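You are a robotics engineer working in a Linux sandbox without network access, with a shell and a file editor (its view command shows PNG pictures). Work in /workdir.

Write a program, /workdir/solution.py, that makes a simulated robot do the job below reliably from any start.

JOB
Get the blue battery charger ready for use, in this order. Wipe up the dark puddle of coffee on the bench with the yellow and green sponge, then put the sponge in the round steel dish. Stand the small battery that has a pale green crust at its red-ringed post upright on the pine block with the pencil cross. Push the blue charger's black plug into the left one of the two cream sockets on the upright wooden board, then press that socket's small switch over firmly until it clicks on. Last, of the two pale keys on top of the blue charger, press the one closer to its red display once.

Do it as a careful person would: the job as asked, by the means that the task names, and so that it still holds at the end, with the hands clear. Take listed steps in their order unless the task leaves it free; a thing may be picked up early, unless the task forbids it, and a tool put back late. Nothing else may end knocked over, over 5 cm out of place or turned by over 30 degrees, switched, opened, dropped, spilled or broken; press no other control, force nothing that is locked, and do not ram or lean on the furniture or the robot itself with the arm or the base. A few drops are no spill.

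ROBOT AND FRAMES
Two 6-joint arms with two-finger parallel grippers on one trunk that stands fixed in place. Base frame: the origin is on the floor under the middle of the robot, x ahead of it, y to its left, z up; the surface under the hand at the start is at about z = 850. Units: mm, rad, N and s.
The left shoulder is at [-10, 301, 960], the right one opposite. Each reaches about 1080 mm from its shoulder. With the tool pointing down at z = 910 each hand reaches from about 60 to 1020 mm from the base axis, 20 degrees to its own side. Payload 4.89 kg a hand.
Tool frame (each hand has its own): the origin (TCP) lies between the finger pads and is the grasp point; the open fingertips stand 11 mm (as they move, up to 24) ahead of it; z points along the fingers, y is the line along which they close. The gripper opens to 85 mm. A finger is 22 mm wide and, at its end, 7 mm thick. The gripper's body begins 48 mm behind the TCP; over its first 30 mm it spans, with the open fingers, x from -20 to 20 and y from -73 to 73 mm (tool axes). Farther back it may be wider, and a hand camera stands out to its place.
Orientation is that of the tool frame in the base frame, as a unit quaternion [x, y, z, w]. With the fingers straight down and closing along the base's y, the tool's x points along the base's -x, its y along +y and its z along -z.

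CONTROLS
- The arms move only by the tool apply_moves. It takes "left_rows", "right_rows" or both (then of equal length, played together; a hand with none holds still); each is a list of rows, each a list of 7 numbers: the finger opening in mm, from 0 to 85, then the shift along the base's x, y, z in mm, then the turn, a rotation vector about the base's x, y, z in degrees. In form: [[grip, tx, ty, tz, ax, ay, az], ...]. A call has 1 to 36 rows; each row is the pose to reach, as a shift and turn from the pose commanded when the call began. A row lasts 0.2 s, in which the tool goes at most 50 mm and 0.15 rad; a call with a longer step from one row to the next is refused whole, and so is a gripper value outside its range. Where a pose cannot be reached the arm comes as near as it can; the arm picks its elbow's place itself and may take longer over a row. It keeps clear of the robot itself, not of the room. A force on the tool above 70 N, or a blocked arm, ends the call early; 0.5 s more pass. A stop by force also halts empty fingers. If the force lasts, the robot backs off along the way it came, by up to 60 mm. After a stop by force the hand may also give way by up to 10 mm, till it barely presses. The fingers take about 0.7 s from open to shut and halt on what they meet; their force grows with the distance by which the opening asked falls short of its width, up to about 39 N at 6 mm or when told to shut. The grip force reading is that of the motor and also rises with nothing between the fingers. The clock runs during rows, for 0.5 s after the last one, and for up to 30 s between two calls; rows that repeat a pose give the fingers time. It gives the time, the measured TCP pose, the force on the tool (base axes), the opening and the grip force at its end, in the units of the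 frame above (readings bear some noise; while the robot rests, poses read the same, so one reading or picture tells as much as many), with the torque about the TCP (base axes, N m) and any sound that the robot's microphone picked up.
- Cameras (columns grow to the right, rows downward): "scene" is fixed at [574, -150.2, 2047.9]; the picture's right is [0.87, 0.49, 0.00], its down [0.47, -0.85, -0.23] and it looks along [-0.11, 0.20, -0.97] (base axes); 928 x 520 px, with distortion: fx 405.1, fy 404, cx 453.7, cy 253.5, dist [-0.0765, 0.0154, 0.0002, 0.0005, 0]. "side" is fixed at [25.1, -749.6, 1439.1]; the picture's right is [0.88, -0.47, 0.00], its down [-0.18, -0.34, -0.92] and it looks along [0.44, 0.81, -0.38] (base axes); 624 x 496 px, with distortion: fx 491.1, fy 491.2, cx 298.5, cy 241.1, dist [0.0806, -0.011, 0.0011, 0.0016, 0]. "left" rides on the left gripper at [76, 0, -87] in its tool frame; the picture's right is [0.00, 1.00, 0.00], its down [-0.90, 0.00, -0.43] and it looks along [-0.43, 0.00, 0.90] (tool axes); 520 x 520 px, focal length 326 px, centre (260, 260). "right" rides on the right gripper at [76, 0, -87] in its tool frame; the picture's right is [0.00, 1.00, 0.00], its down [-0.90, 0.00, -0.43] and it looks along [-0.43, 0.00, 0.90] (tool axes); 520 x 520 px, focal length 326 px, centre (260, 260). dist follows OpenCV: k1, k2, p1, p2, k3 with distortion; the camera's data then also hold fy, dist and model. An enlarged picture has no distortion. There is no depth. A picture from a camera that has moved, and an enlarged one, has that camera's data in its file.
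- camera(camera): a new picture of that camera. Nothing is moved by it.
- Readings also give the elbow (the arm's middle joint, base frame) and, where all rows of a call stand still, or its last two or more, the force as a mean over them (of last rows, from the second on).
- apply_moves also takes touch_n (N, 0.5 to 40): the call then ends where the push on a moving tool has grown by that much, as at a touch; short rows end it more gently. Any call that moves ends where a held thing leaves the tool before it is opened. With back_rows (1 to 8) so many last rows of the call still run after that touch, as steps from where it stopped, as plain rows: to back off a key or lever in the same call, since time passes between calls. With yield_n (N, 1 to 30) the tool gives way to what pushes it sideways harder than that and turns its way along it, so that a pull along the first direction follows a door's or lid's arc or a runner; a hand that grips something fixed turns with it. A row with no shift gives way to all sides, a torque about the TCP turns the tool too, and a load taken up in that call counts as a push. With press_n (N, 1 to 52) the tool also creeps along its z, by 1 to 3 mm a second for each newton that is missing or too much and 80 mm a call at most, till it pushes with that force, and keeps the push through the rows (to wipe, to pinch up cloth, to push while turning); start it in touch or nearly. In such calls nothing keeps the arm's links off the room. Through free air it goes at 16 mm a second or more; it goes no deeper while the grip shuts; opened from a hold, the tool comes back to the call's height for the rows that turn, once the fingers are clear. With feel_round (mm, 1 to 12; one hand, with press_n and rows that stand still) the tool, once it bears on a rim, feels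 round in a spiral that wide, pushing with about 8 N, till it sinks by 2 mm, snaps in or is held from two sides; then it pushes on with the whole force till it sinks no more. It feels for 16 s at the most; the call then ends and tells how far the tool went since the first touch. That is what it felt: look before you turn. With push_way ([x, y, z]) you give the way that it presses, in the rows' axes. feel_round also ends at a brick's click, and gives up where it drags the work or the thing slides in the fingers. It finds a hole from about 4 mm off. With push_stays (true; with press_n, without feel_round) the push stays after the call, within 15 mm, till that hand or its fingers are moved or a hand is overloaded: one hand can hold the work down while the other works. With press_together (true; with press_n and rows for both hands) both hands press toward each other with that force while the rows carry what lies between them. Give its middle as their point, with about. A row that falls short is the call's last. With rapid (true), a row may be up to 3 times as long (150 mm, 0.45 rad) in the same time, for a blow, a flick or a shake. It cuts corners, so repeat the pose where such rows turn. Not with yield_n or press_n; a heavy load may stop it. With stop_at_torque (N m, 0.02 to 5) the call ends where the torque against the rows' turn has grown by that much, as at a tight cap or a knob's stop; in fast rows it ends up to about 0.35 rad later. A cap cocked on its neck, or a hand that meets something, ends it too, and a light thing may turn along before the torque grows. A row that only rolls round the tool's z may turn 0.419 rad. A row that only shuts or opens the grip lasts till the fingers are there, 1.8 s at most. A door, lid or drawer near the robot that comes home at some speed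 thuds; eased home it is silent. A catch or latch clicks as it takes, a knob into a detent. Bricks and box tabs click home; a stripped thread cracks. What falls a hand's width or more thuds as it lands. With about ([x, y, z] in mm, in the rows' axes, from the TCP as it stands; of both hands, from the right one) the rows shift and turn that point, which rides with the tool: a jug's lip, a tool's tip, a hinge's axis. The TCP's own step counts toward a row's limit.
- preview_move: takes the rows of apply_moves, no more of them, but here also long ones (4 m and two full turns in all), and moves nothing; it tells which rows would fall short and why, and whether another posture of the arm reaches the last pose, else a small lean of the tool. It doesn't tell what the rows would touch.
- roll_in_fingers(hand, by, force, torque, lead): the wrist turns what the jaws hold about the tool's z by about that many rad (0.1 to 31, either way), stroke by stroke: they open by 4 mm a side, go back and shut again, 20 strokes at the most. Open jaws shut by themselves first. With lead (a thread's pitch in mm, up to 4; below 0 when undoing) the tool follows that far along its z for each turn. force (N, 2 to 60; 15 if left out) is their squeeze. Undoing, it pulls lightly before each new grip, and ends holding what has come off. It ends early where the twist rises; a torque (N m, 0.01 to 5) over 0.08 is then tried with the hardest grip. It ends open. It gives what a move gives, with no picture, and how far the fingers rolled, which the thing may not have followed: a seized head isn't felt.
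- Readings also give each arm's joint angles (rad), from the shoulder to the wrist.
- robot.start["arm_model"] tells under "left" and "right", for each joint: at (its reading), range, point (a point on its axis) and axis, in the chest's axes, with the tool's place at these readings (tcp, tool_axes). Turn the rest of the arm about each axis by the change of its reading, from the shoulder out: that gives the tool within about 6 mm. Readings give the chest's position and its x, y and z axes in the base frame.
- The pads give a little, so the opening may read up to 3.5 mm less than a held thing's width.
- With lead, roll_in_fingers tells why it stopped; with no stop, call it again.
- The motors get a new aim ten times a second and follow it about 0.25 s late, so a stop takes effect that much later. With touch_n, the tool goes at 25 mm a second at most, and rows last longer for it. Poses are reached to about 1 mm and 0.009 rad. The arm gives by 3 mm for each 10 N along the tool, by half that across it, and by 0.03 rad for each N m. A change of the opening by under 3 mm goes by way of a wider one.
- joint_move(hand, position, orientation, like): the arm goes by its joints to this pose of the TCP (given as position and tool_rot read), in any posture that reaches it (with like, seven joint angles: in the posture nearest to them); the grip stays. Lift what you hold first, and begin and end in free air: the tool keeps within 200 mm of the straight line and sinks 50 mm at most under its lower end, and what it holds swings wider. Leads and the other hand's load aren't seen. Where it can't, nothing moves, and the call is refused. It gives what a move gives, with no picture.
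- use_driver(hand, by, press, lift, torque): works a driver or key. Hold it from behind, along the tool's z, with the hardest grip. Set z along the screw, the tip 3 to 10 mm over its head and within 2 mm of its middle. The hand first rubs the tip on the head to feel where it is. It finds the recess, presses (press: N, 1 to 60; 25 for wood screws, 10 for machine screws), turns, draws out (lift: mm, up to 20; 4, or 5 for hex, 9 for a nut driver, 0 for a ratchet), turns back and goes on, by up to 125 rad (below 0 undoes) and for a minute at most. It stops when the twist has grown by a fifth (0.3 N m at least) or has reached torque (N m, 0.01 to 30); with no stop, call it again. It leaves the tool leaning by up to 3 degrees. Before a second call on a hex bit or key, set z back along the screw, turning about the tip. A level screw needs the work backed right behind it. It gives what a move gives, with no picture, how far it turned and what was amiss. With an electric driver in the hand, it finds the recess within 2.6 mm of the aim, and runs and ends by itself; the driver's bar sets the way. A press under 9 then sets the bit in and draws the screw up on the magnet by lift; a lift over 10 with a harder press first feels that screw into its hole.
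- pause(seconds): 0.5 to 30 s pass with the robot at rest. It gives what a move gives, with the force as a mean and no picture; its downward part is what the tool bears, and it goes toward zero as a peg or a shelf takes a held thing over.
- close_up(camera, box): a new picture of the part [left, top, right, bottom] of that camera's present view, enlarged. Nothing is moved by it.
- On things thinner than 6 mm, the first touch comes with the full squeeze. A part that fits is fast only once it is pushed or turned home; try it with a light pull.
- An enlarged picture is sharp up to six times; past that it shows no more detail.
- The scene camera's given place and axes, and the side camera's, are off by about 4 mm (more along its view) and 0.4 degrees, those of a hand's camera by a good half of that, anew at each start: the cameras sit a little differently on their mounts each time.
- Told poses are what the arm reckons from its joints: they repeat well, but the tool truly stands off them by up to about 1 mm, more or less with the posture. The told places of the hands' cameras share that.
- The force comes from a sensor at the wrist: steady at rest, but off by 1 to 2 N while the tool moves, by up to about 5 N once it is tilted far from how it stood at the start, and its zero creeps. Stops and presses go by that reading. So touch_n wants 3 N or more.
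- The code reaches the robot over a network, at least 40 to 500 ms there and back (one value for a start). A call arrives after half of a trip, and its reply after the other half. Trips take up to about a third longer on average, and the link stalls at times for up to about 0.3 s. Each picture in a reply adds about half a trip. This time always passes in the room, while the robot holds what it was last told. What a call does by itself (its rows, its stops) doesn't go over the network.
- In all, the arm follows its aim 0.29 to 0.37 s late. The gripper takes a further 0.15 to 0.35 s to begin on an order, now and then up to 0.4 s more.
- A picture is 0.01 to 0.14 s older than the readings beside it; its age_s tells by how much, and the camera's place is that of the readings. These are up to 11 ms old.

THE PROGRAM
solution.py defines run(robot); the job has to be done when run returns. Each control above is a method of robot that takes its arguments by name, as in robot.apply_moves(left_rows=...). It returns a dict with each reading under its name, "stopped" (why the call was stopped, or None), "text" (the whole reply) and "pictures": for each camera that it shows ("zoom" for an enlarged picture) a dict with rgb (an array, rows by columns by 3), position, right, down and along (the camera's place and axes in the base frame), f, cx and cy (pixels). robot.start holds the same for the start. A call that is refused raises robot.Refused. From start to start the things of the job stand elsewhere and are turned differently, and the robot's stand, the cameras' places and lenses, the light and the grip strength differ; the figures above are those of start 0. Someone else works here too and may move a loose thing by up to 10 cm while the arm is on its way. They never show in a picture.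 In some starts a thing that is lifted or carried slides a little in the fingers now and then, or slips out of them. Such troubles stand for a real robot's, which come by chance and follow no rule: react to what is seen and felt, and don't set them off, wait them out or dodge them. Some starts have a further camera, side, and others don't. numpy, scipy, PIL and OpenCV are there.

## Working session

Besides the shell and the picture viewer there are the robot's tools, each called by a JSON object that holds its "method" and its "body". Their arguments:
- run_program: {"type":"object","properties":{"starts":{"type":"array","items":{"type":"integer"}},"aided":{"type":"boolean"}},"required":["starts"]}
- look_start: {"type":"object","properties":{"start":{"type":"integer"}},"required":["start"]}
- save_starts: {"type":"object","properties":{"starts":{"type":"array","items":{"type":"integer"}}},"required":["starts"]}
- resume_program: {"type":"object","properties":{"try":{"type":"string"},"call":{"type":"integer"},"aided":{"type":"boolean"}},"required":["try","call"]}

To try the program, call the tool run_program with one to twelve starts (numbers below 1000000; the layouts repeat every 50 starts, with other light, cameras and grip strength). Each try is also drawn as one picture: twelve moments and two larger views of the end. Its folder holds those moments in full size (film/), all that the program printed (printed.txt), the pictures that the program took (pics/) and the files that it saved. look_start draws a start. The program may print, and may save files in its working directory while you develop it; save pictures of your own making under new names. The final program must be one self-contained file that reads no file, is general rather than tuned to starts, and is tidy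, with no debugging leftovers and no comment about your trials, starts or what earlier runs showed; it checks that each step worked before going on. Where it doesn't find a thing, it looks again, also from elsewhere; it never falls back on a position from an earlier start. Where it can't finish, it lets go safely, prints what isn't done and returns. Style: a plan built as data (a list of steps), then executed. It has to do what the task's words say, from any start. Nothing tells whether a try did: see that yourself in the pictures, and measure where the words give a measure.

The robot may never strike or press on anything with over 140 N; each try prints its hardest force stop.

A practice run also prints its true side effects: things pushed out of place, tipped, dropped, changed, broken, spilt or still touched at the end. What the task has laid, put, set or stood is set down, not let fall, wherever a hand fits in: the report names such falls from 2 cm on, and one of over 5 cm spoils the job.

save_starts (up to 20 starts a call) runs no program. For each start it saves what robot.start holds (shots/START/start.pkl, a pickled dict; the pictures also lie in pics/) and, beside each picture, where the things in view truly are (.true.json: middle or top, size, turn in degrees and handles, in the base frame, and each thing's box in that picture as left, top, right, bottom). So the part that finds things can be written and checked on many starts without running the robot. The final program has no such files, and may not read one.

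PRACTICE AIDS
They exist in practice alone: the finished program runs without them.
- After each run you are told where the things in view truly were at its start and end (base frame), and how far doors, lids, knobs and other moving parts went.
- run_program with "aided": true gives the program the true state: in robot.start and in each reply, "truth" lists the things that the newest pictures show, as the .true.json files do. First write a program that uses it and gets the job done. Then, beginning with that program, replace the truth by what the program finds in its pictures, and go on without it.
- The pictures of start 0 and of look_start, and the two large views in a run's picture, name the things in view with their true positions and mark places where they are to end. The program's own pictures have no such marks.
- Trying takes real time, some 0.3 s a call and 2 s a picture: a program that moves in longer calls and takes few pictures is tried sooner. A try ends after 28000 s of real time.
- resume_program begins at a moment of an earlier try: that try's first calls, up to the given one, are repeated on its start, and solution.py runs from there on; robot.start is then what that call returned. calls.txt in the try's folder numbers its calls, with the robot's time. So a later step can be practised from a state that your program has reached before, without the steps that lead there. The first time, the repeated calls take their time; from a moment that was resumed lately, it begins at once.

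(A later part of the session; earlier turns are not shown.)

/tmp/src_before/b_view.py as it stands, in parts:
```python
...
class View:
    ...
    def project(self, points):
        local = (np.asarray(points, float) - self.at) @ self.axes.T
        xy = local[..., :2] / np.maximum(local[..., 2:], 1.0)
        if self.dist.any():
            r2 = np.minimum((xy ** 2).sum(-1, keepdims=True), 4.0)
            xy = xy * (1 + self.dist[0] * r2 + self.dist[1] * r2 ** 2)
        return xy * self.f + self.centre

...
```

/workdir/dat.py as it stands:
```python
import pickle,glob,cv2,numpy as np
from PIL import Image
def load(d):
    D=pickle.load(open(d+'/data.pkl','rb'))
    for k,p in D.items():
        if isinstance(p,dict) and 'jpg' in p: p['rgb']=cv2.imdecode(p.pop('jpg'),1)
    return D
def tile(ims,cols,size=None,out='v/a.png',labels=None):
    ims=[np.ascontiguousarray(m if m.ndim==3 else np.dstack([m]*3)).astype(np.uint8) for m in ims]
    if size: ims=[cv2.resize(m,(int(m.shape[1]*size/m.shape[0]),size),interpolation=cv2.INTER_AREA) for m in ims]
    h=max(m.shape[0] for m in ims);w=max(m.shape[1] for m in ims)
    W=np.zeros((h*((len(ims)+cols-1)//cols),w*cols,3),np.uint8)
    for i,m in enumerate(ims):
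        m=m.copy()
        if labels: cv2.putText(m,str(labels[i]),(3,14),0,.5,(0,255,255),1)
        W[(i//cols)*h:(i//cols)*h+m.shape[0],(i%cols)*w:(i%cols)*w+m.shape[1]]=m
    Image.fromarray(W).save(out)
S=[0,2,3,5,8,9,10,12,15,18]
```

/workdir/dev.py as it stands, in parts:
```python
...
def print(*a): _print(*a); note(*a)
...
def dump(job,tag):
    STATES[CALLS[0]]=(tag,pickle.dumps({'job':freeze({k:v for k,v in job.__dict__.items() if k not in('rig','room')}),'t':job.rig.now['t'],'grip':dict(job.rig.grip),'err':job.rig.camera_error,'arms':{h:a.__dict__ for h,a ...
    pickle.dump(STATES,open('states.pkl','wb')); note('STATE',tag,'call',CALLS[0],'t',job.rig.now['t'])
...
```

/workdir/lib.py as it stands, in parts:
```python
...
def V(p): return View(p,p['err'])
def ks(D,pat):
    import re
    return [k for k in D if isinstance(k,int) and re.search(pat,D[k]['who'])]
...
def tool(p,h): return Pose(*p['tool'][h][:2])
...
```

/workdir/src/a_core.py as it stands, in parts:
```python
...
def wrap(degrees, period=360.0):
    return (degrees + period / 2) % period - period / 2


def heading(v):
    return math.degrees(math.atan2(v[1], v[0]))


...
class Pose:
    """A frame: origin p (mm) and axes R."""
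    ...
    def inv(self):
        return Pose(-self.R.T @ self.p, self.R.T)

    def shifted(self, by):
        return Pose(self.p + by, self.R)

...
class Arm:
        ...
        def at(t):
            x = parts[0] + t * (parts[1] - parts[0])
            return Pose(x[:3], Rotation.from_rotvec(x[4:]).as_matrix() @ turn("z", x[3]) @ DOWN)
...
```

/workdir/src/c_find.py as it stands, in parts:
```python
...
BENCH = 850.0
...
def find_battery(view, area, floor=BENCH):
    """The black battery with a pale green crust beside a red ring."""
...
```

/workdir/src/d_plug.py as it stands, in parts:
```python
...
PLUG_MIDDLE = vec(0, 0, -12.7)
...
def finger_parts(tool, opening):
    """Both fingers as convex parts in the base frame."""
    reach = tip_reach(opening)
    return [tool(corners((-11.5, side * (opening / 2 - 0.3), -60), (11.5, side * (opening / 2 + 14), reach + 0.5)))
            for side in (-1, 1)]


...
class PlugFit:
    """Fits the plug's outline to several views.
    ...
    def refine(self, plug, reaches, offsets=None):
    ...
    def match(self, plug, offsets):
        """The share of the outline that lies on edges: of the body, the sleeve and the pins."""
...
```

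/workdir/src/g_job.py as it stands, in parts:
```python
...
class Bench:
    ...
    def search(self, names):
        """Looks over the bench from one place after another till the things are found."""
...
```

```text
truly, at the start (base frame, mm): sponge middle [317.0, 116.0, 866.0]; steel parts dish middle [530.0, 293.0, 871.0], turned 49.0 degrees; gate battery middle [506.0, -255.0, 897.0], turned 90.0 degrees; marked pine block middle [390.0, -21.0, 867.0], turned 177.0 degrees; blue charger plug middle [559.0, -10.0, 875.0], turned -91.0 degrees; inner bench outlet middle [698.0, -300.0, 1003.0], turned -90.0 degrees; inner bench outlet switch middle [675.0, -295.0, 1033.0], turned to 0.0 degrees (shut 0.0, open 48.0); rate key middle [831.0, 224.0, 940.0], slid to -0.0 (shut 0.0, open 2.0); outer bench outlet switch middle [675.0, -395.0, 1033.0], turned to 0.0 degrees (shut 0.0, open 48.0); cartridge fuse middle [434.0, -220.0, 857.0], turned -80.0 degrees; cartridge fuse middle [434.0, -295.0, 857.0], turned -105.0 degrees
truly, at the end (base frame, mm): sponge middle [530.0, 291.0, 880.0]; steel parts dish middle [530.0, 293.0, 871.0], turned 49.0 degrees; gate battery middle [390.0, -20.0, 932.0], turned 177.0 degrees; marked pine block middle [390.0, -21.0, 867.0], turned 177.0 degrees; blue charger plug middle [670.0, -300.0, 981.0], turned -91.0 degrees; inner bench outlet middle [698.0, -300.0, 1003.0], turned -90.0 degrees; inner bench outlet switch middle [675.0, -295.0, 1033.0], turned to 0.0 degrees (shut 0.0, open 48.0); rate key middle [831.0, 224.0, 940.0], slid to -0.0 (shut 0.0, open 2.0); outer bench outlet switch middle [675.0, -395.0, 1033.0], turned to 0.0 degrees (shut 0.0, open 48.0); cartridge fuse middle [434.0, -295.0, 857.0],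 turned -105.0 degrees; wire brush middle [450.0, -550.0, 870.0], turned -85.0 degrees; alarm battery middle [560.0, -550.0, 897.0], turned -98.0 degrees
truly, parts that move: inner bench outlet switch turns from 0 (shut) to 48 (open) degrees: 0 at the start, 0 to 0 on the way, 0 at the end; rate key slides from 0 (shut) to 2 (open) mm: -0 at the start, -0 to -0 on the way, -0 at the end; outer bench outlet switch turns from 0 (shut) to 48 (open) degrees: 0 at the start, 0 to 0 on the way, 0 at the end; start key slides from 0 (shut) to 2 (open) mm: -0 at the start, -0 to -0 on the way, -0 at the end; blue charger black clamp lever turns from 0 (shut) to 28 (open) degrees: -0 at the start, -0 to -0 on the way, -0 at the end; blue charger red clamp lever turns from 0 (shut) to 28 (open) degrees: -0 at the start, -0 to -0 on the way, -0 at the end; multimeter dial turns from 0 (shut) to 180 (open) degrees: 0 at the start, 0 to 0 on the way, 0 at the end
Trying to push the plug into the left socket: 48.0 is not a number from 0.5 to 40.
Trying to push the plug into the left socket: 48.0 is not a number from 0.5 to 40.
Trying to push the plug into the left socket: 48.0 is not a number from 0.5 to 40.
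Trying to push the plug into the left socket: 48.0 is not a number from 0.5 to 40.
Trying to push the plug into the left socket: 48.0 is not a number from 0.5 to 40.
Trying to push the plug into the left socket: 48.0 is not a number from 0.5 to 40.
Trying to push the plug into the left socket: 48.0 is not a number from 0.5 to 40.
Trying to push the plug into the left socket: 48.0 is not a number from 0.5 to 40.
Trying to push the plug into the left socket: 48.0 is not a number from 0.5 to 40.
Trying to push the plug into the left socket: 48.0 is not a number from 0.5 to 40.
Trying to push the plug into the left socket: 48.0 is not a number from 0.5 to 40.
Trying to push the plug into the left socket: 48.0 is not a number from 0.5 to 40.
Not done: push the plug into the left socket; switch the socket on; press the key nearer the display; take the hands clear.

start 51: the program ran to its end; ended at 496 s after 198 calls; force stops 0; side effects: none; picture: runs/014_start51/film.png
truly, at the start (base frame, mm): sponge middle [292.0, 88.0, 866.0]; steel parts dish middle [397.0, 247.0, 871.0], turned 4.0 degrees; gate battery middle [500.0, -292.0, 897.0], turned -120.0 degrees; marked pine block middle [334.0, -85.0, 867.0], turned 143.0 degrees; blue charger plug middle [499.0, -99.0, 871.0], turned -163.0 degrees; inner bench outlet middle [648.0, -300.0, 1003.0], turned -90.0 degrees; inner bench outlet switch middle [625.0, -295.0, 1033.0], turned to 0.0 degrees (shut 0.0, open 48.0); rate key middle [781.0, 224.0, 940.0], slid to -0.0 (shut 0.0, open 2.0)
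truly, at the end (base frame, mm): sponge middle [401.0, 249.0, 880.0]; steel parts dish middle [397.0, 247.0, 871.0], turned 4.0 degrees; gate battery middle [336.0, -85.0, 932.0], turned -37.0 degrees; marked pine block middle [334.0, -85.0, 867.0], turned 143.0 degrees; blue charger plug middle [625.0, -300.0, 979.0], turned -90.0 degrees; inner bench outlet middle [648.0, -300.0, 1003.0], turned -90.0 degrees; inner bench outlet switch middle [625.0, -305.0, 1033.0], turned to 48.0 degrees (shut 0.0, open 48.0); rate key middle [781.0, 224.0, 940.0], slid to -0.0 (shut 0.0, open 2.0); outer bench outlet switch middle [625.0, -395.0, 1033.0], turned to 0.0 degrees (shut 0.0, open 48.0); alarm battery middle [510.0, -550.0, 897.0], turned -98.0 degrees; wire brush middle [400.0, -550.0, 870.0], turned -85.0 degrees; cartridge fuse middle [384.0, -295.0, 857.0], turned -105.0 degrees
truly, parts that move: inner bench outlet switch turns from 0 (shut) to 48 (open) degrees: 0 at the start, 0 to 48 on the way, 48 at the end; rate key slides from 0 (shut) to 2 (open) mm: -0 at the start, -0 to -0 on the way, -0 at the end; outer bench outlet switch turns from 0 (shut) to 48 (open) degrees: 0 at the start, 0 to 0 on the way, 0 at the end; start key slides from 0 (shut) to 2 (open) mm: -0 at the start, -0 to -0 on the way, -0 at the end; blue charger black clamp lever turns from 0 (shut) to 28 (open) degrees: -0 at the start, -0 to -0 on the way, -0 at the end; blue charger red clamp lever turns from 0 (shut) to 28 (open) degrees: -0 at the start, -0 to -0 on the way, -0 at the end; drill trigger slides from 0 (shut) to 7 (open) mm: -0 at the start, -0 to -0 on the way, -0 at the end; multimeter dial turns from 0 (shut) to 180 (open) degrees: 0 at the start, 0 to 0 on the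 way, 0 at the end
Trying to wipe up the coffee: the left hand lost what it held.
Trying to push the plug into the left socket: 48.0 is not a number from 0.5 to 40.
Trying to push the plug into the left socket: 48.0 is not a number from 0.5 to 40.
Trying to push the plug into the left socket: 48.0 is not a number from 0.5 to 40.
The job is done.
```

```bash
cd /workdir
for s in 3 8 14 16 62; do echo "== $s"; grep -E 'DEPTH|SHIFT|touch_n.: (28|38)|push_plug_home' runs/014_start$s/log.txt | grep -E 'DEPTH|SHIFT|touch_n' | sed 's/feel < push.*STOP/STOP/; s/the force on the tool changed.*one//' | cut -c1-200 | head -14; done
```

```text
== 3
   # SHIFT [-0.63 -0.48 -0.09]
   # DEPTH 10.49
   # SHIFT [-0.68 -0.36  1.09]
112 t286.7 r [576.9, -200.8, 1003.2] F[-5.9, -2.0, 2.8] T[0.07, -0.05, 0.19] o0.0/17.1 {'touch_n': 28.0} STOP stopped in row 16 (right hand): the force on the tool changed by as much as was asked; the
114 t292.7 r [577.5, -200.3, 1002.2] F[-4.3, -1.6, 4.1] T[0.07, -0.11, 0.16] o0.0/18.1 {'touch_n': 38.0} STOP stopped in row 17 (right hand): the force on the tool changed by as much as was asked; the
123 t314.4 r [578.0, -200.4, 1002.4] F[-5.5, -2.3, 3.3] T[0.08, -0.03, 0.18] o0.0/17.8 {'touch_n': 28.0} STOP stopped in row 16 (right hand): the force on the tool changed by as much as was asked; the
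125 t320.7 r [579.0, -200.6, 1002.8] F[-4.3, -1.1, 3.4] T[0.02, -0.03, 0.1] o0.0/18.5 {'touch_n': 38.0} STOP stopped in row 18 (right hand): the force on the tool changed by as much as was asked; the 
134 t342.8 r [579.5, -200.6, 1002.5] F[-6.1, -1.7, 3.1] T[0.11, -0.07, 0.22] o0.0/18.1 {'touch_n': 28.0} STOP stopped in row 17 (right hand): the force on the tool changed by as much as was asked; the
136 t349.2 r [579.9, -200.3, 1002.2] F[-4.2, -1.3, 2.6] T[0.07, -0.08, 0.17] o0.0/18.1 {'touch_n': 38.0} STOP stopped in row 19 (right hand): the force on the tool changed by as much as was asked; the
145 t371.2 r [579.9, -200.4, 1002.1] F[-5.6, -1.4, 3.7] T[0.07, -0.01, 0.22] o0.0/17.7 {'touch_n': 28.0} STOP stopped in row 17 (right hand): the force on the tool changed by as much as was asked; the
147 t377.6 r [580.7, -200.5, 1003.0] F[-5.5, -1.7, 4.4] T[0.09, -0.12, 0.22] o0.0/18.2 {'touch_n': 38.0} STOP stopped in row 19 (right hand): the force on the tool changed by as much as was asked; the
156 t399.4 r [580.4, -200.2, 1002.5] F[-4.5, -1.7, 1.5] T[0.1, -0.03, 0.26] o0.0/18.4 {'touch_n': 28.0} STOP stopped in row 17 (right hand): the force on the tool changed by as much as was asked; the 
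== 8
   # SHIFT [-0.13  0.4   0.09]
   # DEPTH 10.7
   # SHIFT [-1.14 -0.41  1.27]
106 t221.9 r [576.4, -199.0, 1002.2] F[-2.3, -3.4, -0.4] T[0.3, -0.08, 0.36] o0.0/32.9 {'touch_n': 28.0} STOP stopped in row 15 (right hand): the force on the tool changed by as much as was asked; the
108 t227.3 r [576.8, -199.7, 1001.3] F[-3.3, -3.0, 1.0] T[0.29, -0.1, 0.33] o0.0/30.5 {'touch_n': 38.0} STOP stopped in row 17 (right hand): the force on the tool changed by as much as was asked; the 
117 t246.2 r [577.9, -199.6, 1002.8] F[-2.2, -2.9, 1.1] T[0.23, -0.02, 0.22] o0.0/30.4 {'touch_n': 28.0} STOP stopped in row 16 (right hand): the force on the tool changed by as much as was asked; the
119 t251.8 r [577.2, -200.2, 1000.5] F[-5.2, -3.2, -0.7] T[0.21, -0.14, 0.18] o0.0/31.2 {'touch_n': 38.0} STOP stopped in row 18 (right hand): the force on the tool changed by as much as was asked; th
128 t270.7 r [578.4, -199.7, 1002.4] F[-4.7, -2.6, 0.5] T[0.21, -0.12, 0.17] o0.0/31.0 {'touch_n': 28.0} STOP stopped in row 17 (right hand): the force on the tool changed by as much as was asked; the
130 t276.2 r [577.9, -199.5, 1000.0] F[-5.2, -1.7, 0.3] T[0.21, -0.04, 0.17] o0.0/30.6 {'touch_n': 38.0} STOP stopped in row 18 (right hand): the force on the tool changed by as much as was asked; the
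139 t295.1 r [578.6, -199.9, 1001.6] F[-4.6, -2.4, 1.2] T[0.18, -0.01, 0.13] o0.0/31.3 {'touch_n': 28.0} STOP stopped in row 17 (right hand): the force on the tool changed by as much as was asked; the
141 t300.8 r [579.4, -199.6, 1001.6] F[-2.1, -1.6, 2.5] T[0.22, -0.03, 0.22] o0.0/30.6 {'touch_n': 38.0} STOP stopped in row 18 (right hand): the force on the tool changed by as much as was asked; the
150 t319.7 r [579.8, -199.8, 1001.8] F[-4.2, -2.3, 1.1] T[0.17, -0.12, 0.13] o0.0/30.9 {'touch_n': 28.0} STOP stopped in row 18 (right hand): the force on the tool changed by as much as was asked; the
152 t325.5 r [579.2, -199.6, 1000.8] F[-3.5, -0.3, 1.3] T[0.22, 0.03, 0.24] o0.0/31.0 {'touch_n': 38.0} STOP stopped in row 19 (right hand): the force on the tool changed by as much as was asked; the 
161 t344.3 r [580.4, -199.4, 1002.0] F[-1.8, -2.9, 1.7] T[0.23, -0.14, 0.22] o0.0/30.9 {'touch_n': 28.0} STOP stopped in row 17 (right hand): the force on the tool changed by as much as was asked; the
== 14
   # SHIFT [-0.22  0.61  0.15]
   # DEPTH 9.99
   # SHIFT [-2.34 -0.35  1.09]
104 t240.2 r [581.5, -249.9, 1002.9] F[-5.2, -1.6, 4.8] T[0.21, -0.08, 0.29] o0.0/16.3 {'touch_n': 28.0} STOP stopped in row 19 (right hand): the force on the tool changed by as much as was asked; the
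== 16
   # SHIFT [0.65 0.05 0.07]
   # DEPTH 11.03
   # SHIFT [-0.15 -0.53  1.64]
105 t231.8 r [577.2, -199.0, 1003.2] F[-3.4, 3.3, 4.1] T[-0.37, 0.24, -0.52] o0.0/30.4 {'touch_n': 28.0} STOP stopped in row 17 (right hand): the force on the tool changed by as much as was asked; the
107 t237.3 r [576.8, -198.9, 1001.2] F[-3.7, 3.3, 2.7] T[-0.36, 0.15, -0.49] o0.0/30.2 {'touch_n': 38.0} STOP stopped in row 17 (right hand): the force on the tool changed by as much as was asked; the
116 t256.7 r [577.4, -198.5, 1002.2] F[-2.7, 2.9, 2.7] T[-0.35, 0.24, -0.48] o0.0/29.8 {'touch_n': 28.0} STOP stopped in row 16 (right hand): the force on the tool changed by as much as was asked; the
118 t262.3 r [577.5, -198.4, 999.7] F[-3.6, 2.2, 2.2] T[-0.29, 0.27, -0.4] o0.0/29.8 {'touch_n': 38.0} STOP stopped in row 18 (right hand): the force on the tool changed by as much as was asked; the c
127 t281.5 r [578.2, -198.7, 1001.9] F[-2.3, 3.5, 3.6] T[-0.33, 0.15, -0.44] o0.0/29.9 {'touch_n': 28.0} STOP stopped in row 17 (right hand): the force on the tool changed by as much as was asked; the
129 t287.2 r [578.3, -198.0, 1000.7] F[-3.1, 3.1, 1.5] T[-0.32, 0.21, -0.43] o0.0/29.6 {'touch_n': 38.0} STOP stopped in row 18 (right hand): the force on the tool changed by as much as was asked; the
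138 t306.3 r [579.4, -198.5, 1002.2] F[-1.8, 3.5, 2.6] T[-0.36, 0.16, -0.51] o0.0/32.4 {'touch_n': 28.0} STOP stopped in row 17 (right hand): the force on the tool changed by as much as was asked; the
140 t312.1 r [580.1, -198.3, 1002.4] F[-2.9, 3.4, 4.6] T[-0.32, 0.16, -0.44] o0.0/30.0 {'touch_n': 38.0} STOP stopped in row 19 (right hand): the force on the tool changed by as much as was asked; the
149 t331.5 r [579.7, -198.3, 1001.4] F[-2.5, 3.0, 3.6] T[-0.34, 0.19, -0.46] o0.0/29.7 {'touch_n': 28.0} STOP stopped in row 17 (right hand): the force on the tool changed by as much as was asked; the
151 t337.3 r [580.1, -199.1, 1001.3] F[-2.4, 4.2, 5.8] T[-0.31, 0.13, -0.41] o0.0/30.3 {'touch_n': 38.0} STOP stopped in row 18 (right hand): the force on the tool changed by as much as was asked; the
== 62
   # SHIFT [ 0.12 -0.29 -0.04]
   # SHIFT [-0.62 -0.52 -0.25]
   # DEPTH 8.79
   # SHIFT [-1.44 -0.24  0.73]
137 t304.8 r [623.5, -300.8, 1001.8] F[-6.9, 0.1, 1.6] T[0.01, 0.03, 0.0] o0.0/28.5 {'touch_n': 28.0} STOP stopped in row 15 (right hand): the force on the tool changed by as much as was asked; the co
139 t309.8 r [623.6, -300.2, 1001.4] F[-6.7, 1.0, 1.3] T[-0.03, 0.08, -0.04] o0.0/29.0 {'touch_n': 38.0} STOP stopped in row 16 (right hand): the force on the tool changed by as much as was asked; the
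148 t327.7 r [623.6, -300.0, 1001.9] F[-6.0, 1.4, 1.7] T[-0.04, 0.07, -0.05] o0.0/28.9 {'touch_n': 28.0} STOP stopped in row 15 (right hand): the force on the tool changed by as much as was asked; the
150 t332.7 r [623.9, -300.4, 1001.8] F[-7.4, -0.1, 2.1] T[0.04, 0.13, 0.08] o0.0/29.0 {'touch_n': 38.0} STOP stopped in row 16 (right hand): the force on the tool changed by as much as was asked; the 
159 t350.7 r [623.5, -300.3, 1002.1] F[-4.9, 0.8, 0.9] T[0.01, -0.05, 0.02] o0.0/28.9 {'touch_n': 28.0} STOP stopped in row 14 (right hand): the force on the tool changed by as much as was asked; the 
161 t355.7 r [623.8, -300.5, 1002.6] F[-7.0, 0.2, 2.4] T[-0.01, 0.11, 0.0] o0.0/28.4 {'touch_n': 38.0} STOP stopped in row 16 (right hand): the force on the tool changed by as much as was asked; the c
170 t373.8 r [623.6, -300.8, 1001.8] F[-4.9, 1.3, 1.9] T[-0.04, 0.03, -0.04] o0.0/28.8 {'touch_n': 28.0} STOP stopped in row 13 (right hand): the force on the tool changed by as much as was asked; the
172 t378.8 r [624.3, -300.4, 1001.9] F[-7.5, 0.3, 2.7] T[0.0, 0.15, 0.01] o0.0/28.5 {'touch_n': 38.0} STOP stopped in row 16 (right hand): the force on the tool changed by as much as was asked; the co
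181 t396.5 r [624.1, -300.9, 1002.5] F[-5.2, 0.6, 2.2] T[-0.01, 0.09, -0.02] o0.0/29.2 {'touch_n': 28.0} STOP stopped in row 14 (right hand): the force on the tool changed by as much as was asked; the
183 t401.6 r [624.3, -300.1, 1002.0] F[-6.9, 1.3, 1.3] T[-0.05, 0.05, -0.06] o0.0/29.2 {'touch_n': 38.0} STOP stopped in row 16 (right hand): the force on the tool changed by as much as was asked; the
```

```bash
cd /workdir && cat > ins.py <<'E'
import sys,re
for run in sys.argv[1:]:
    print('==',run); L=open(f'runs/{run}/log.txt').read().split('\n'); last=''
    for i,l in enumerate(L):
        if '# fit' in l and 'line_up' in ''.join(L[i-3:i]):
            m=re.match(r'\s+# fit (\S+) (\[.*?\]) (\[.*?\]) z (\[.*?\]) x (\[.*?\]) vs first guess (\S+) (\[.*?\]) off (.*)',l); print(' fit',m.group(1),m.group(3),'z',m.group(4),'x',m.group(5),'turn',m.group(6),m.group(7))
        elif re.search('# (AIM|DEPTH|Trying)',l): print(l[3:110])
        elif 'press_n' in l and 'push_way' in l:
            m=re.search(r"F(\[.*?\]).*?(\{'press_n.*?\})",l); w=re.search(r"first touch': (\[.*?\])",l); st=re.search(r'STOP .*?: (.{40})',l)
            print('  press',m.group(1),re.sub("'push_way.*?\]","",m.group(2)),w and w.group(1),st and st.group(1), 'SNAP' if 'snap' in l else '')
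E
python3 ins.py 014_start6 | head -50;  python3 ins.py 014_start19 | head -40
```

```text
== 014_start6
 fit 0.79 [ 584.49 -250.5   984.43] z [ 1.   -0.   -0.01] x [-0.01  0.01 -1.  ] turn 0.54 [ 1.25 -0.93 -1.31]
# AIM [ 629.18 -249.6   985.03]
  press [-1.6, -2.5, 1.2] {'press_n': 16.0, , 'feel_round': 2.0} [11.3, 0.8, -0.7] it sank and bears again, or is held from 
# DEPTH 11.83
# Trying to push the plug into the left socket: the pins did not go into the slots.
 fit 0.76 [ 583.35 -249.22  986.4 ] z [ 1.   -0.01 -0.01] x [-0.01 -0.   -1.  ] turn 0.85 [0.06 0.81 0.76]
# AIM [ 629.03 -249.62  985.07]
  press [-2.0, -1.3, 0.8] {'press_n': 16.0, , 'feel_round': 2.5} [11.4, -0.6, -0.1] it sank and bears again, or is held from 
# DEPTH 12.36
# Trying to push the plug into the left socket: the pins did not go into the slots.
 fit 0.79 [ 582.   -250.27  984.98] z [ 1.    0.01 -0.02] x [-0.02  0.   -1.  ] turn 1.13 [-0.71 -0.85 -0.68]
# AIM [ 628.56 -249.68  985.09]
  press [-1.6, -1.2, 1.1] {'press_n': 16.0, , 'feel_round': 3.0} [11.6, -1.1, -0.4] it sank and bears again, or is held from 
# DEPTH 12.18
# Trying to push the plug into the left socket: the pins did not go into the slots.
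 fit 0.78 [ 585.1  -249.96  985.06] z [ 1.    0.   -0.02] x [-0.02  0.02 -1.  ] turn 1.29 [ 1.25 -0.52 -0.98]
# AIM [ 629.24 -249.6   985.04]
  press [-13.7, -6.3, -0.7] {'press_n': 16.0, } None None 
# DEPTH 11.61
# Trying to push the plug into the left socket: the pins did not go into the slots.
 fit 0.79 [ 582.16 -249.15  986.65] z [ 1.   -0.02 -0.04] x [-0.04 -0.   -1.  ] turn 2.62 [-0.56 -0.17 -0.24]
# AIM [ 628.74 -249.64  985.38]
  press [-1.4, -2.2, 1.0] {'press_n': 16.0, , 'feel_round': 2.5} [10.3, -1.9, -1.9] it sank and bears again, or is held from 
# DEPTH 11.1
# Trying to push the plug into the left socket: the pins did not go into the slots.
 fit 0.77 [ 583.53 -249.65  986.01] z [1.   0.01 0.03] x [ 0.03 -0.   -1.  ] turn 1.65 [0.19 0.2  0.12]
# AIM [ 628.72 -249.71  985.11]
  press [-1.7, -1.9, 1.5] {'press_n': 16.0, , 'feel_round': 3.0} [11.7, -0.2, -0.8] it sank and bears again, or is held from 
# DEPTH 12.2
# Trying to push the plug into the left socket: the pins did not go into the slots.
 fit 0.79 [ 584.98 -250.73  982.43] z [ 1.   -0.02 -0.05] x [-0.05  0.   -1.  ] turn 2.81 [ 1.69 -0.78 -2.97]
# AIM [ 628.68 -249.65  985.03]
  press [-1.8, -1.3, 0.4] {'press_n': 16.0, , 'feel_round': 2.0} [11.5, -0.6, -0.2] it sank and bears again, or is held from 
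# DEPTH 12.15
# Trying to push the plug into the left socket: the pins did not go into the slots.
 fit 0.8 [ 583.28 -249.71  986.23] z [ 1.   -0.02 -0.01] x [-0.01 -0.01 -1.  ] turn 1.57 [-0.17  0.18 -0.1 ]
# AIM [ 628.81 -249.66  985.21]
  press [-0.4, -1.8, 2.3] {'press_n': 16.0, , 'feel_round': 2.5} [11.5, -0.8, -0.8] it sank and bears again, or is held from 
# DEPTH 11.97
# Trying to push the plug into the left socket: the pins did not go into the slots.
 fit 0.79 [ 583.05 -250.45  985.76] z [ 1.   -0.01 -0.01] x [-0.01 -0.   -1.  ] turn 1.1 [ 0.54 -0.44 -0.16]
# AIM [ 628.95 -249.6   985.36]
  press [-1.5, -1.0, 1.1] {'press_n': 16.0, , 'feel_round': 3.0} [10.7, -2.1, -0.4] it sank and bears again, or is held from 
# DEPTH 11.25
== 014_start19
# Trying to stand the battery on the block: the battery does not stay in its place.
 fit 0.77 [ 585.67 -250.06  985.17] z [ 1.    0.02 -0.02] x [-0.03  0.02 -1.  ] turn 1.86 [ 0.4   0.32 -0.19]
# AIM [ 630.28 -250.56  985.25]
  press [-0.2, -4.6, -2.1] {'press_n': 16.0, , 'feel_round': 2.0} [11.6, 0.9, 0.7] it sank and bears again, or is held from 
# DEPTH 10.55
# Trying to push the plug into the left socket: the pins did not go into the slots.
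 fit 0.76 [ 585.13 -250.49  986.43] z [ 1.   -0.01 -0.01] x [-0.01  0.   -1.  ] turn 1.02 [-0.11 -0.24 -0.07]
# AIM [ 629.91 -250.63  985.28]
  press [-1.5, -6.1, -2.5] {'press_n': 16.0, , 'feel_round': 2.5} [12.2, 0.0, 0.8] it sank and bears again, or is held from 
# DEPTH 11.21
# Trying to push the plug into the left socket: the pins did not go into the slots.
 fit 0.77 [ 584.69 -250.6   986.63] z [ 1.    0.02 -0.  ] x [-0.  0. -1.] turn 0.96 [ 0.07 -0.2  -0.16]
# AIM [ 629.84 -250.64  985.16]
  press [-14.6, -5.3, -2.3] {'press_n': 16.0, } None None 
# DEPTH 11.23
# Trying to push the plug into the left socket: the pins did not go into the slots.
 fit 0.77 [ 586.31 -251.39  986.51] z [ 1.    0.   -0.02] x [-0.02  0.02 -1.  ] turn 1.91 [ 0.9  -0.62 -0.5 ]
# AIM [ 629.86 -250.64  985.32]
  press [-0.1, -5.5, -2.5] {'press_n': 16.0, , 'feel_round': 2.0} [12.1, 0.7, 0.4] it sank and bears again, or is held from 
# DEPTH 11.22
# Trying to push the plug into the left socket: the pins did not go into the slots.
 fit 0.75 [ 584.92 -250.88  986.15] z [1.   0.01 0.01] x [ 0.01  0.   -1.  ] turn 0.77 [-0.28  0.14  0.15]
# AIM [ 629.88 -250.63  985.19]
  press [-15.4, -2.6, -2.2] {'press_n': 16.0, } None None 
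# DEPTH 10.95
# Trying to push the plug into the left socket: the pins did not go into the slots.
 fit 0.77 [ 585.39 -251.21  986.3 ] z [ 1.   -0.03 -0.02] x [-0.02 -0.01 -1.  ] turn 1.73 [ 0.25 -0.39  0.37]
# AIM [ 629.89 -250.64  985.3 ]
  press [-15.2, -10.3, -2.4] {'press_n': 16.0, } None None 
# DEPTH 11.14
# Trying to push the plug into the left socket: the pins did not go into the slots.
 fit 0.77 [ 585.46 -250.23  985.49] z [ 1.    0.01 -0.02] x [-0.02  0.02 -1.  ] turn 1.61 [ 1.36 -0.17  0.07]
# AIM [ 630.27 -250.56  985.09]
  press [-14.7, -4.8, -2.0] {'press_n': 16.0, } None None 
# DEPTH 11.18
# Trying to push the plug into the left socket: the pins did not go into the slots.
 fit 0.77 [ 584.42 -251.18  985.99] z [ 1.   -0.03 -0.01] x [-0.01 -0.   -1.  ] turn 1.36 [-0.65 -0.01 -0.56]
# AIM [ 630.01 -250.6   985.11]
  press [-1.3, -5.3, -2.4] {'press_n': 16.0, , 'feel_round': 2.5} [11.8, 0.9, 0.0] it sank and bears again, or is held from /workdir/ins.py:10: SyntaxWarning: invalid escape sequence '\]'
  print('  press',m.group(1),re.sub("'push_way.*?\]","",m.group(2)),w and w.group(1),st and st.group(1), 'SNAP' if 'snap' in l else '')
/workdir/ins.py:10: SyntaxWarning: invalid escape sequence '\]'
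  print('  press',m.group(1),re.sub("'push_way.*?\]","",m.group(2)),w and w.group(1),st and st.group(1), 'SNAP' if 'snap' in l else '')
```

```bash
cd /workdir && python3 ins.py 014_start{3,7,8,13,14,16,17,62,51} | grep -v Trying
```

```text
== 014_start3
 fit 0.76 [ 588.42 -200.86  985.04] z [1.   0.   0.07] x [ 0.07 -0.01 -1.  ] turn 4.62 [ 3.09  0.03 -1.31]
 fit 0.8 [ 584.48 -200.16  986.52] z [1.   0.03 0.01] x [ 0.01  0.   -1.  ] turn 1.63 [0.07 0.42 0.22]
# AIM [ 632.16 -200.47  985.65]
  press [-2.6, -1.1, 1.2] {'press_n': 16.0, , 'feel_round': 2.0} [11.7, 0.7, 1.0] it sank and bears again, or is held from 
# DEPTH 10.49
== 014_start7
 fit 0.74 [ 586.72 -200.65  987.26] z [0.99 0.02 0.13] x [ 0.13 -0.01 -0.99] turn 7.53 [ 1.09 -0.21  1.42]
 fit 0.78 [ 584.88 -201.44  985.59] z [ 1.   -0.04 -0.  ] x [-0.  0. -1.] turn 2.18 [ 0.43 -0.19  0.08]
# AIM [ 630.45 -200.61  985.89]
  press [-14.8, 1.0, 0.2] {'press_n': 16.0, } None None 
# DEPTH 10.71
== 014_start8
 fit 0.78 [ 587.09 -199.02  986.61] z [ 1.   -0.04  0.  ] x [ 0.    0.01 -1.  ] turn 2.33 [2.3  0.59 0.43]
# AIM [ 631.69 -199.54  985.49]
  press [-14.4, -3.0, -0.5] {'press_n': 16.0, } None None 
# DEPTH 10.7
== 014_start13
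 fit 0.78 [ 586.78 -250.28  985.22] z [ 1. -0. -0.] x [-0.    0.04 -1.  ] turn 2.09 [ 2.1  -0.69 -0.32]
# AIM [ 631.79 -249.89  985.08]
  press [-0.3, -0.9, -1.6] {'press_n': 16.0, , 'feel_round': 2.0} [12.0, -0.3, 0.4] it sank and bears again, or is held from 
# DEPTH 10.85
== 014_start14
 fit 0.76 [ 587.88 -251.45  983.44] z [ 1.   -0.03  0.  ] x [ 0.    0.01 -1.  ] turn 1.43 [ 3.36 -0.5  -0.81]
# AIM [ 633.09 -250.28  984.55]
  press [-1.8, -1.4, 0.9] {'press_n': 16.0, , 'feel_round': 2.0} [10.7, -1.3, -1.4] it sank and bears again, or is held from 
# DEPTH 9.99
== 014_start16
 fit 0.78 [ 586.9  -198.36  986.21] z [ 1.    0.02 -0.01] x [-0.01  0.   -1.  ] turn 1.5 [1.6  0.33 0.56]
# AIM [ 630.79 -198.66  985.64]
  press [-14.0, 2.6, 1.3] {'press_n': 16.0, } None None 
# DEPTH 11.03
== 014_start17
 fit 0.75 [ 585.33 -248.31  984.98] z [ 1.    0.   -0.02] x [-0.02 -0.02 -1.  ] turn 1.76 [ 1.08  0.78 -0.62]
# AIM [ 631.04 -249.39  984.66]
  press [0.4, -1.6, 1.2] {'press_n': 16.0, , 'feel_round': 2.0} [12.1, -0.1, 0.1] it sank and bears again, or is held from 
# DEPTH 11.34
== 014_start62
 fit 0.77 [ 636.7  -300.19  984.55] z [ 1.   -0.01 -0.02] x [-0.02 -0.   -1.  ] turn 0.93 [ 1.95 -0.34 -1.51]
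# AIM [ 681.34 -300.3   985.08]
  press [-1.7, 1.7, 0.7] {'press_n': 16.0, , 'feel_round': 2.0} [8.2, -0.5, 3.8] it sank and bears again, or is held from 
  press [-13.6, -0.4, 0.9] {'press_n': 16.0, } None None 
  press [-19.7, 1.0, 0.5] {'press_n': 22.0, } None None 
# DEPTH 8.79
== 014_start51
 fit 0.72 [ 586.88 -298.51  987.42] z [ 1.   -0.   -0.02] x [-0.02  0.01 -1.  ] turn 1.01 [ 1.2   0.26 -0.57]
# AIM [ 631.04 -298.68  985.73]
  press [-1.2, -0.4, 0.8] {'press_n': 16.0, , 'feel_round': 2.0} [12.4, 0.3, 1.0] it sank and bears again, or is held from 
# DEPTH 12.03/workdir/ins.py:10: SyntaxWarning: invalid escape sequence '\]'
  print('  press',m.group(1),re.sub("'push_way.*?\]","",m.group(2)),w and w.group(1),st and st.group(1), 'SNAP' if 'snap' in l else '')
```

```bash
cd /workdir && sed -i 's/re.sub("'"'"'push_way/re.sub(r"'"'"'push_way/' ins.py; grep -h -A3 DEPTH runs/014_start{6,19}/log.txt | grep SHIFT | tr -d '\n'; python3 - <<'E'
from lib import *
ims=[];lab=[]
for s,n in ((6,2),(19,2),(3,1),(14,1),(62,1),(16,1)):
    D=load(f'runs/014_start{s}')
    for k in ks(D,'view_along < insert_plug')[:n]:
        ims.append(D[k]['rgb']); lab.append(f'{s}:{k}')
tile(ims,4,250,labels=lab)
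E
```

```text
   # SHIFT None   # SHIFT None   # SHIFT None   # SHIFT None   # SHIFT None   # SHIFT None   # SHIFT None   # SHIFT None   # SHIFT [-0.62 -0.06  0.2 ]   # SHIFT None   # SHIFT None   # SHIFT None   # SHIFT None   # SHIFT None   # SHIFT None   # SHIFT None   # SHIFT None   # SHIFT None   # SHIFT None   # SHIFT [-0.07  0.16 -0.49]
```

View /workdir/v/a.png

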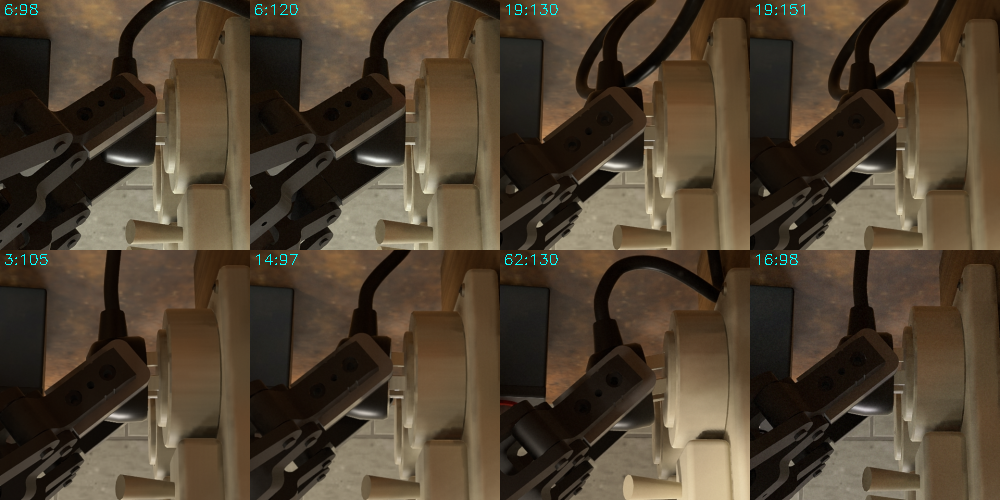

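```bash
cd /workdir && cat > t14.py <<'E'
from lib import *
for s in (6,19,3,7,8,13,14,16,17,62,51):
    D=load(f'runs/014_start{s}')
    for k in ks(D,'view_along < insert_plug')[:4]:
        f=max(int(x[3:]) for x in D if isinstance(x,str) and int(x[3:])<k); F=D['fit%d'%f]
        inside=tool(D[f],'right').inv()@Pose(F['p'],F['R']); T=tool(D[k],'right'); plug=T@inside; v=V(D[k])
        blk=finger_parts(T,D[k]['tool']['right'][2]); out=[]
        for d in (12,8,4,0,-4,-8,-12):
            fit=PlugFit([v],blk,[3.0]); g=plug.shifted([d,0,0]); seen,off=fit.refine(g,(3.0,2.0,1.5,1.0))
            ac=v.axes[:2]; sh=(off[0,:2]+ac@(seen(PLUG_MIDDLE)-plug(PLUG_MIDDLE)))@ac; m=fit.match(seen,off)
            out.append(f'{sh[0]:5.1f}:{m[0]:.2f}/{m[1]:.2f}')
        print(s,k,' '.join(out))
E
python3 t14.py
```

```text
6 98  10.1:0.24/0.12   8.9:0.30/0.12   1.8:0.13/0.30  -0.4:0.28/0.43  -0.4:0.28/0.43  -7.2:0.00/0.18 -11.7:0.00/0.12
6 120   9.0:0.28/0.12   8.9:0.28/0.12   4.2:0.18/0.13   0.2:0.28/0.50   0.1:0.28/0.50  -7.2:0.00/0.18 -11.4:0.00/0.12
6 141   7.3:0.19/0.14   9.2:0.32/0.13   2.8:0.10/0.31   0.4:0.22/0.49  -4.2:0.00/0.19  -7.3:0.00/0.21 -11.5:0.00/0.13
6 184   9.0:0.29/0.12   8.9:0.28/0.12   3.2:0.29/0.27  -0.1:0.17/0.46  -0.0:0.28/0.45  -8.6:0.00/0.13 -14.7:0.00/0.10
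19 130  11.9:0.04/0.17   7.3:0.26/0.15   3.7:0.18/0.16  -1.8:0.28/0.75  -1.7:0.24/0.75 -13.7:0.00/0.36 -11.3:0.00/0.35
19 151  11.4:0.01/0.19   7.1:0.33/0.16   5.0:0.17/0.18  -1.7:0.36/0.74  -1.3:0.24/0.74 -13.6:0.00/0.36  -9.3:0.00/0.34
19 173   9.1:0.08/0.16   7.6:0.31/0.13   4.1:0.04/0.21  -2.0:0.26/0.73  -1.5:0.25/0.73 -13.2:0.00/0.39 -11.3:0.00/0.36
19 232  12.8:0.02/0.21   6.8:0.29/0.16   3.8:0.11/0.23  -2.1:0.05/0.71  -2.3:0.00/0.70 -10.6:0.00/0.37  -9.1:0.00/0.36
3 105   7.8:0.28/0.09   7.5:0.26/0.10   1.9:0.49/0.51  -0.7:0.62/0.74  -0.9:0.47/0.75  -9.6:0.00/0.12 -11.6:0.00/0.09
7 108   8.8:0.24/0.09   7.9:0.22/0.09   2.4:0.50/0.60   0.2:0.57/0.75  -0.8:0.42/0.17  -8.9:0.00/0.12 -13.2:0.00/0.10
8 99  14.1:0.05/0.17   7.7:0.23/0.10   4.1:0.19/0.11  -1.2:0.59/0.71  -1.2:0.57/0.71  -1.7:0.47/0.68 -13.4:0.00/0.10
13 160  14.6:0.03/0.17   7.7:0.34/0.10   3.0:0.20/0.09  -1.7:0.44/0.71  -1.8:0.42/0.71  -1.6:0.31/0.72 -14.2:0.00/0.09
14 97   7.5:0.31/0.09   7.3:0.31/0.09   1.8:0.32/0.48  -2.4:0.51/0.68  -2.3:0.52/0.68  -6.6:0.04/0.12 -12.8:0.00/0.10
16 98   8.0:0.34/0.11   8.1:0.34/0.11   2.2:0.45/0.57  -0.6:0.55/0.63  -0.6:0.55/0.63  -7.5:0.00/0.13 -13.3:0.00/0.11
17 115   7.7:0.37/0.09   7.5:0.36/0.10   2.7:0.29/0.13  -0.7:0.64/0.77  -0.6:0.47/0.77  -2.8:0.20/0.11 -12.2:0.00/0.09
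62 130  12.7:0.06/0.09   7.3:0.34/0.09   3.9:0.28/0.10  -1.6:0.58/0.74  -1.6:0.58/0.74  -1.6:0.58/0.74 -13.5:0.00/0.09
51 133  10.8:0.13/0.10   9.3:0.15/0.09   4.5:0.24/0.12  -0.5:0.61/0.76  -0.5:0.62/0.76  -8.0:0.00/0.10 -11.9:0.00/0.09
```

```bash
cd /workdir && cat > t15.py <<'E'
from lib import *
ims=[];lab=[]
for s,n in ((11,6),(19,6)):
    D=load(f'runs/014_start{s}')
    for k in ks(D,'reach_round < take_battery')[:n]:
        p=D[k]; v=V(p); t=[x for x in p['truth'] if 'gate battery' in x['name']][0]; c=np.array(t['centre'])
        f=find_battery(v,(c,150)); im=p['rgb'].copy()
        if f:
            cv2.polylines(im,[v.project(f[1](np.array([[-75,-32,0],[75,-32,0],[75,32,0],[-75,32,0.]]))).astype(np.int32)],True,(0,255,0),1)
        print(s,k,p['who'][:22],tool(p,'right').p.round(),f and (round(f[0],2),(f[1].p-c)[:2].round(1),round(heading(f[1].R[:,0]),1)))
        ims.append(im); lab.append(f'{s}:{k}')
tile(ims[:4]+ims[6:10],4,260,labels=lab[:4]+lab[6:10])
E
python3 t15.py
```

```text
11 50 picture < look < locat [ 502. -275. 1154.] (0.99, array([-0.6, -0.9]), 92.3)
11 52 picture < look < reach [ 501. -275. 1029.] None
11 54 picture < look < locat [ 500. -276. 1153.] (0.99, array([-0.3, -1.2]), 92.4)
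11 56 picture < look < reach [ 501. -277. 1030.] None
11 58 picture < look < locat [ 500. -276. 1153.] (0.99, array([-0.3, -1. ]), 92.3)
11 60 picture < look < reach [ 501. -276. 1029.] None
19 42 picture < look < locat [ 467. -266. 1154.] (0.72, array([ 0.1, -1. ]), 93.7)
19 44 picture < look < reach [ 494. -290. 1029.] (0.64, array([-2.8, 48.7]), 93.1)
19 46 picture < look < reach [ 493. -241. 1029.] (0.94, array([-0.4, -1.4]), 93.1)
19 48 picture < look < reach [ 494. -292. 1029.] (0.64, array([-2.8, 48.6]), 92.9)
19 50 picture < look < reach [ 492. -242. 1029.] (0.95, array([-0.3, -2.1]), 92.9)
19 57 picture < look < locat [ 495. -292. 1154.] (0.82, array([ 0.3, -1.1]), 93.6)
```

View /workdir/v/a.png

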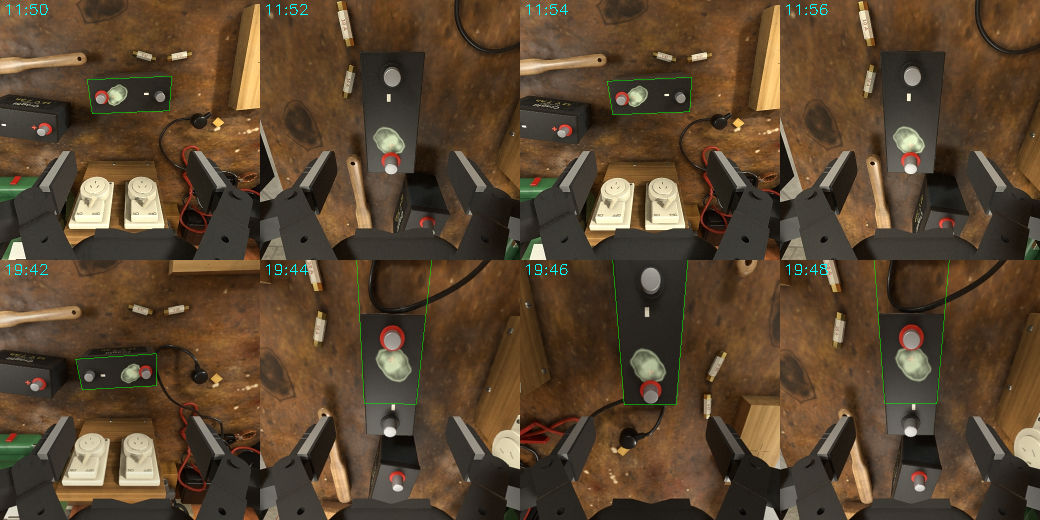

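```bash
cd /workdir && cat > mkset.py <<'E'
# collects all full-frame pictures with truth into one pickle per purpose
import glob,pickle,re,sys
out=[]
for d in sorted(glob.glob('runs/0*_start*')):
    if int(d[5:8])<9: continue
    try: D=pickle.load(open(d+'/data.pkl','rb'))
    except Exception: continue
    for k,p in D.items():
        if isinstance(k,int) and p.get('truth') and p['who'].startswith('picture < look') and re.search('locat|reach|search|stand_b|stow',p['who']):
            p['id']=f'{d[5:]}:{k}'; out.append(p)
pickle.dump(out,open('/tmp/set.pkl','wb')); print(len(out))
E
python3 mkset.py; cat > t16.py <<'E'
from lib import *
import sys,re
from multiprocessing import Pool
SET=pickle.load(open('/tmp/set.pkl','rb'))
def one(i):
    p=dict(SET[i]); p['rgb']=cv2.imdecode(p['jpg'],1); v=V(p); t=[x for x in p['truth'] if 'gate battery' in x['name']]
    if not t or p['cam']=='scene': return None
    t=t[0]; c=np.array(t['centre']); top=np.array([*c[:2],c[2]+47]); px=v.project(top)
    if not (60<px[0]<460 and 40<px[1]<400) or v.at[2]-top[2]<100: return None
    f=find_battery(v,(c,150),BENCH+(35 if c[2]>915 else 0)); co=np.array(t['corners']); e=[co[1]-co[0],co[2]-co[1]]; e=max(e,key=np.linalg.norm)
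    return i,p['id'],int(v.at[2]-top[2]),f and (round(f[0],2),np.linalg.norm((f[1].p-c)[:2]).round(1),round(wrap(heading(f[1].R[:,0])-heading(e),180),1))
if __name__=='__main__':
    R=[r for r in Pool(8).map(one,range(len(SET))) if r]
    good=[r for r in R if r[3] and r[3][1]<4 and abs(r[3][2])<3]
    print(len(R),'good',len(good),'min score',min(r[3][0] for r in good),'mean err',np.mean([r[3][1] for r in good]))
    for r in R:
        if r not in good: print(r)
E
nproc; python3 t16.py
```

```text
396
2multiprocessing.pool.RemoteTraceback: 
"""
Traceback (most recent call last):
  File "/workdir/t16.py", line 10, in one
    f=find_battery(v,(c,150),BENCH+(35 if c[2]>915 else 0)); co=np.array(t['corners']); e=[co[1]-co[0],co[2]-co[1]]; e=max(e,key=np.linalg.norm)
                                                                         ~^^^^^^^^^^^
KeyError: 'corners'
"""

The above exception was the direct cause of the following exception:

Traceback (most recent call last):
  File "/workdir/t16.py", line 13, in <module>
    R=[r for r in Pool(8).map(one,range(len(SET))) if r]
                  ~~~~~~~~~~~^^^^^^^^^^^^^^^^^^^^^
KeyError: 'corners'
```

```bash
cd /workdir && python3 - <<'E'
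import pickle
S=pickle.load(open('/tmp/set.pkl','rb'))
seen=set()
for p in S:
    for t in p['truth']:
        if t['name'] not in seen and any(w in t['name'] for w in('gate','block','dish','puddle','spill','coffee')): seen.add(t['name']); print(t)
E
```

```text
{'name': 'steel parts dish', 'centre': [299.0, 405.0, 871.0], 'size': [150.0, 146.0, 42.0], 'yaw': 95.0, 'tilt': 0, 'foot_top_z': [850.0, 892.0]}
{'name': 'gate battery', 'centre': [464.0, -241.0, 897.0], 'size': [151.0, 65.0, 94.0], 'yaw': -94.0, 'tilt': 0, 'foot_top_z': [850.0, 944.0]}
{'name': 'marked pine block', 'centre': [269.0, -74.0, 867.0], 'size': [200.0, 90.0, 35.0], 'yaw': -105.0, 'tilt': 0, 'foot_top_z': [850.0, 885.0]}
```

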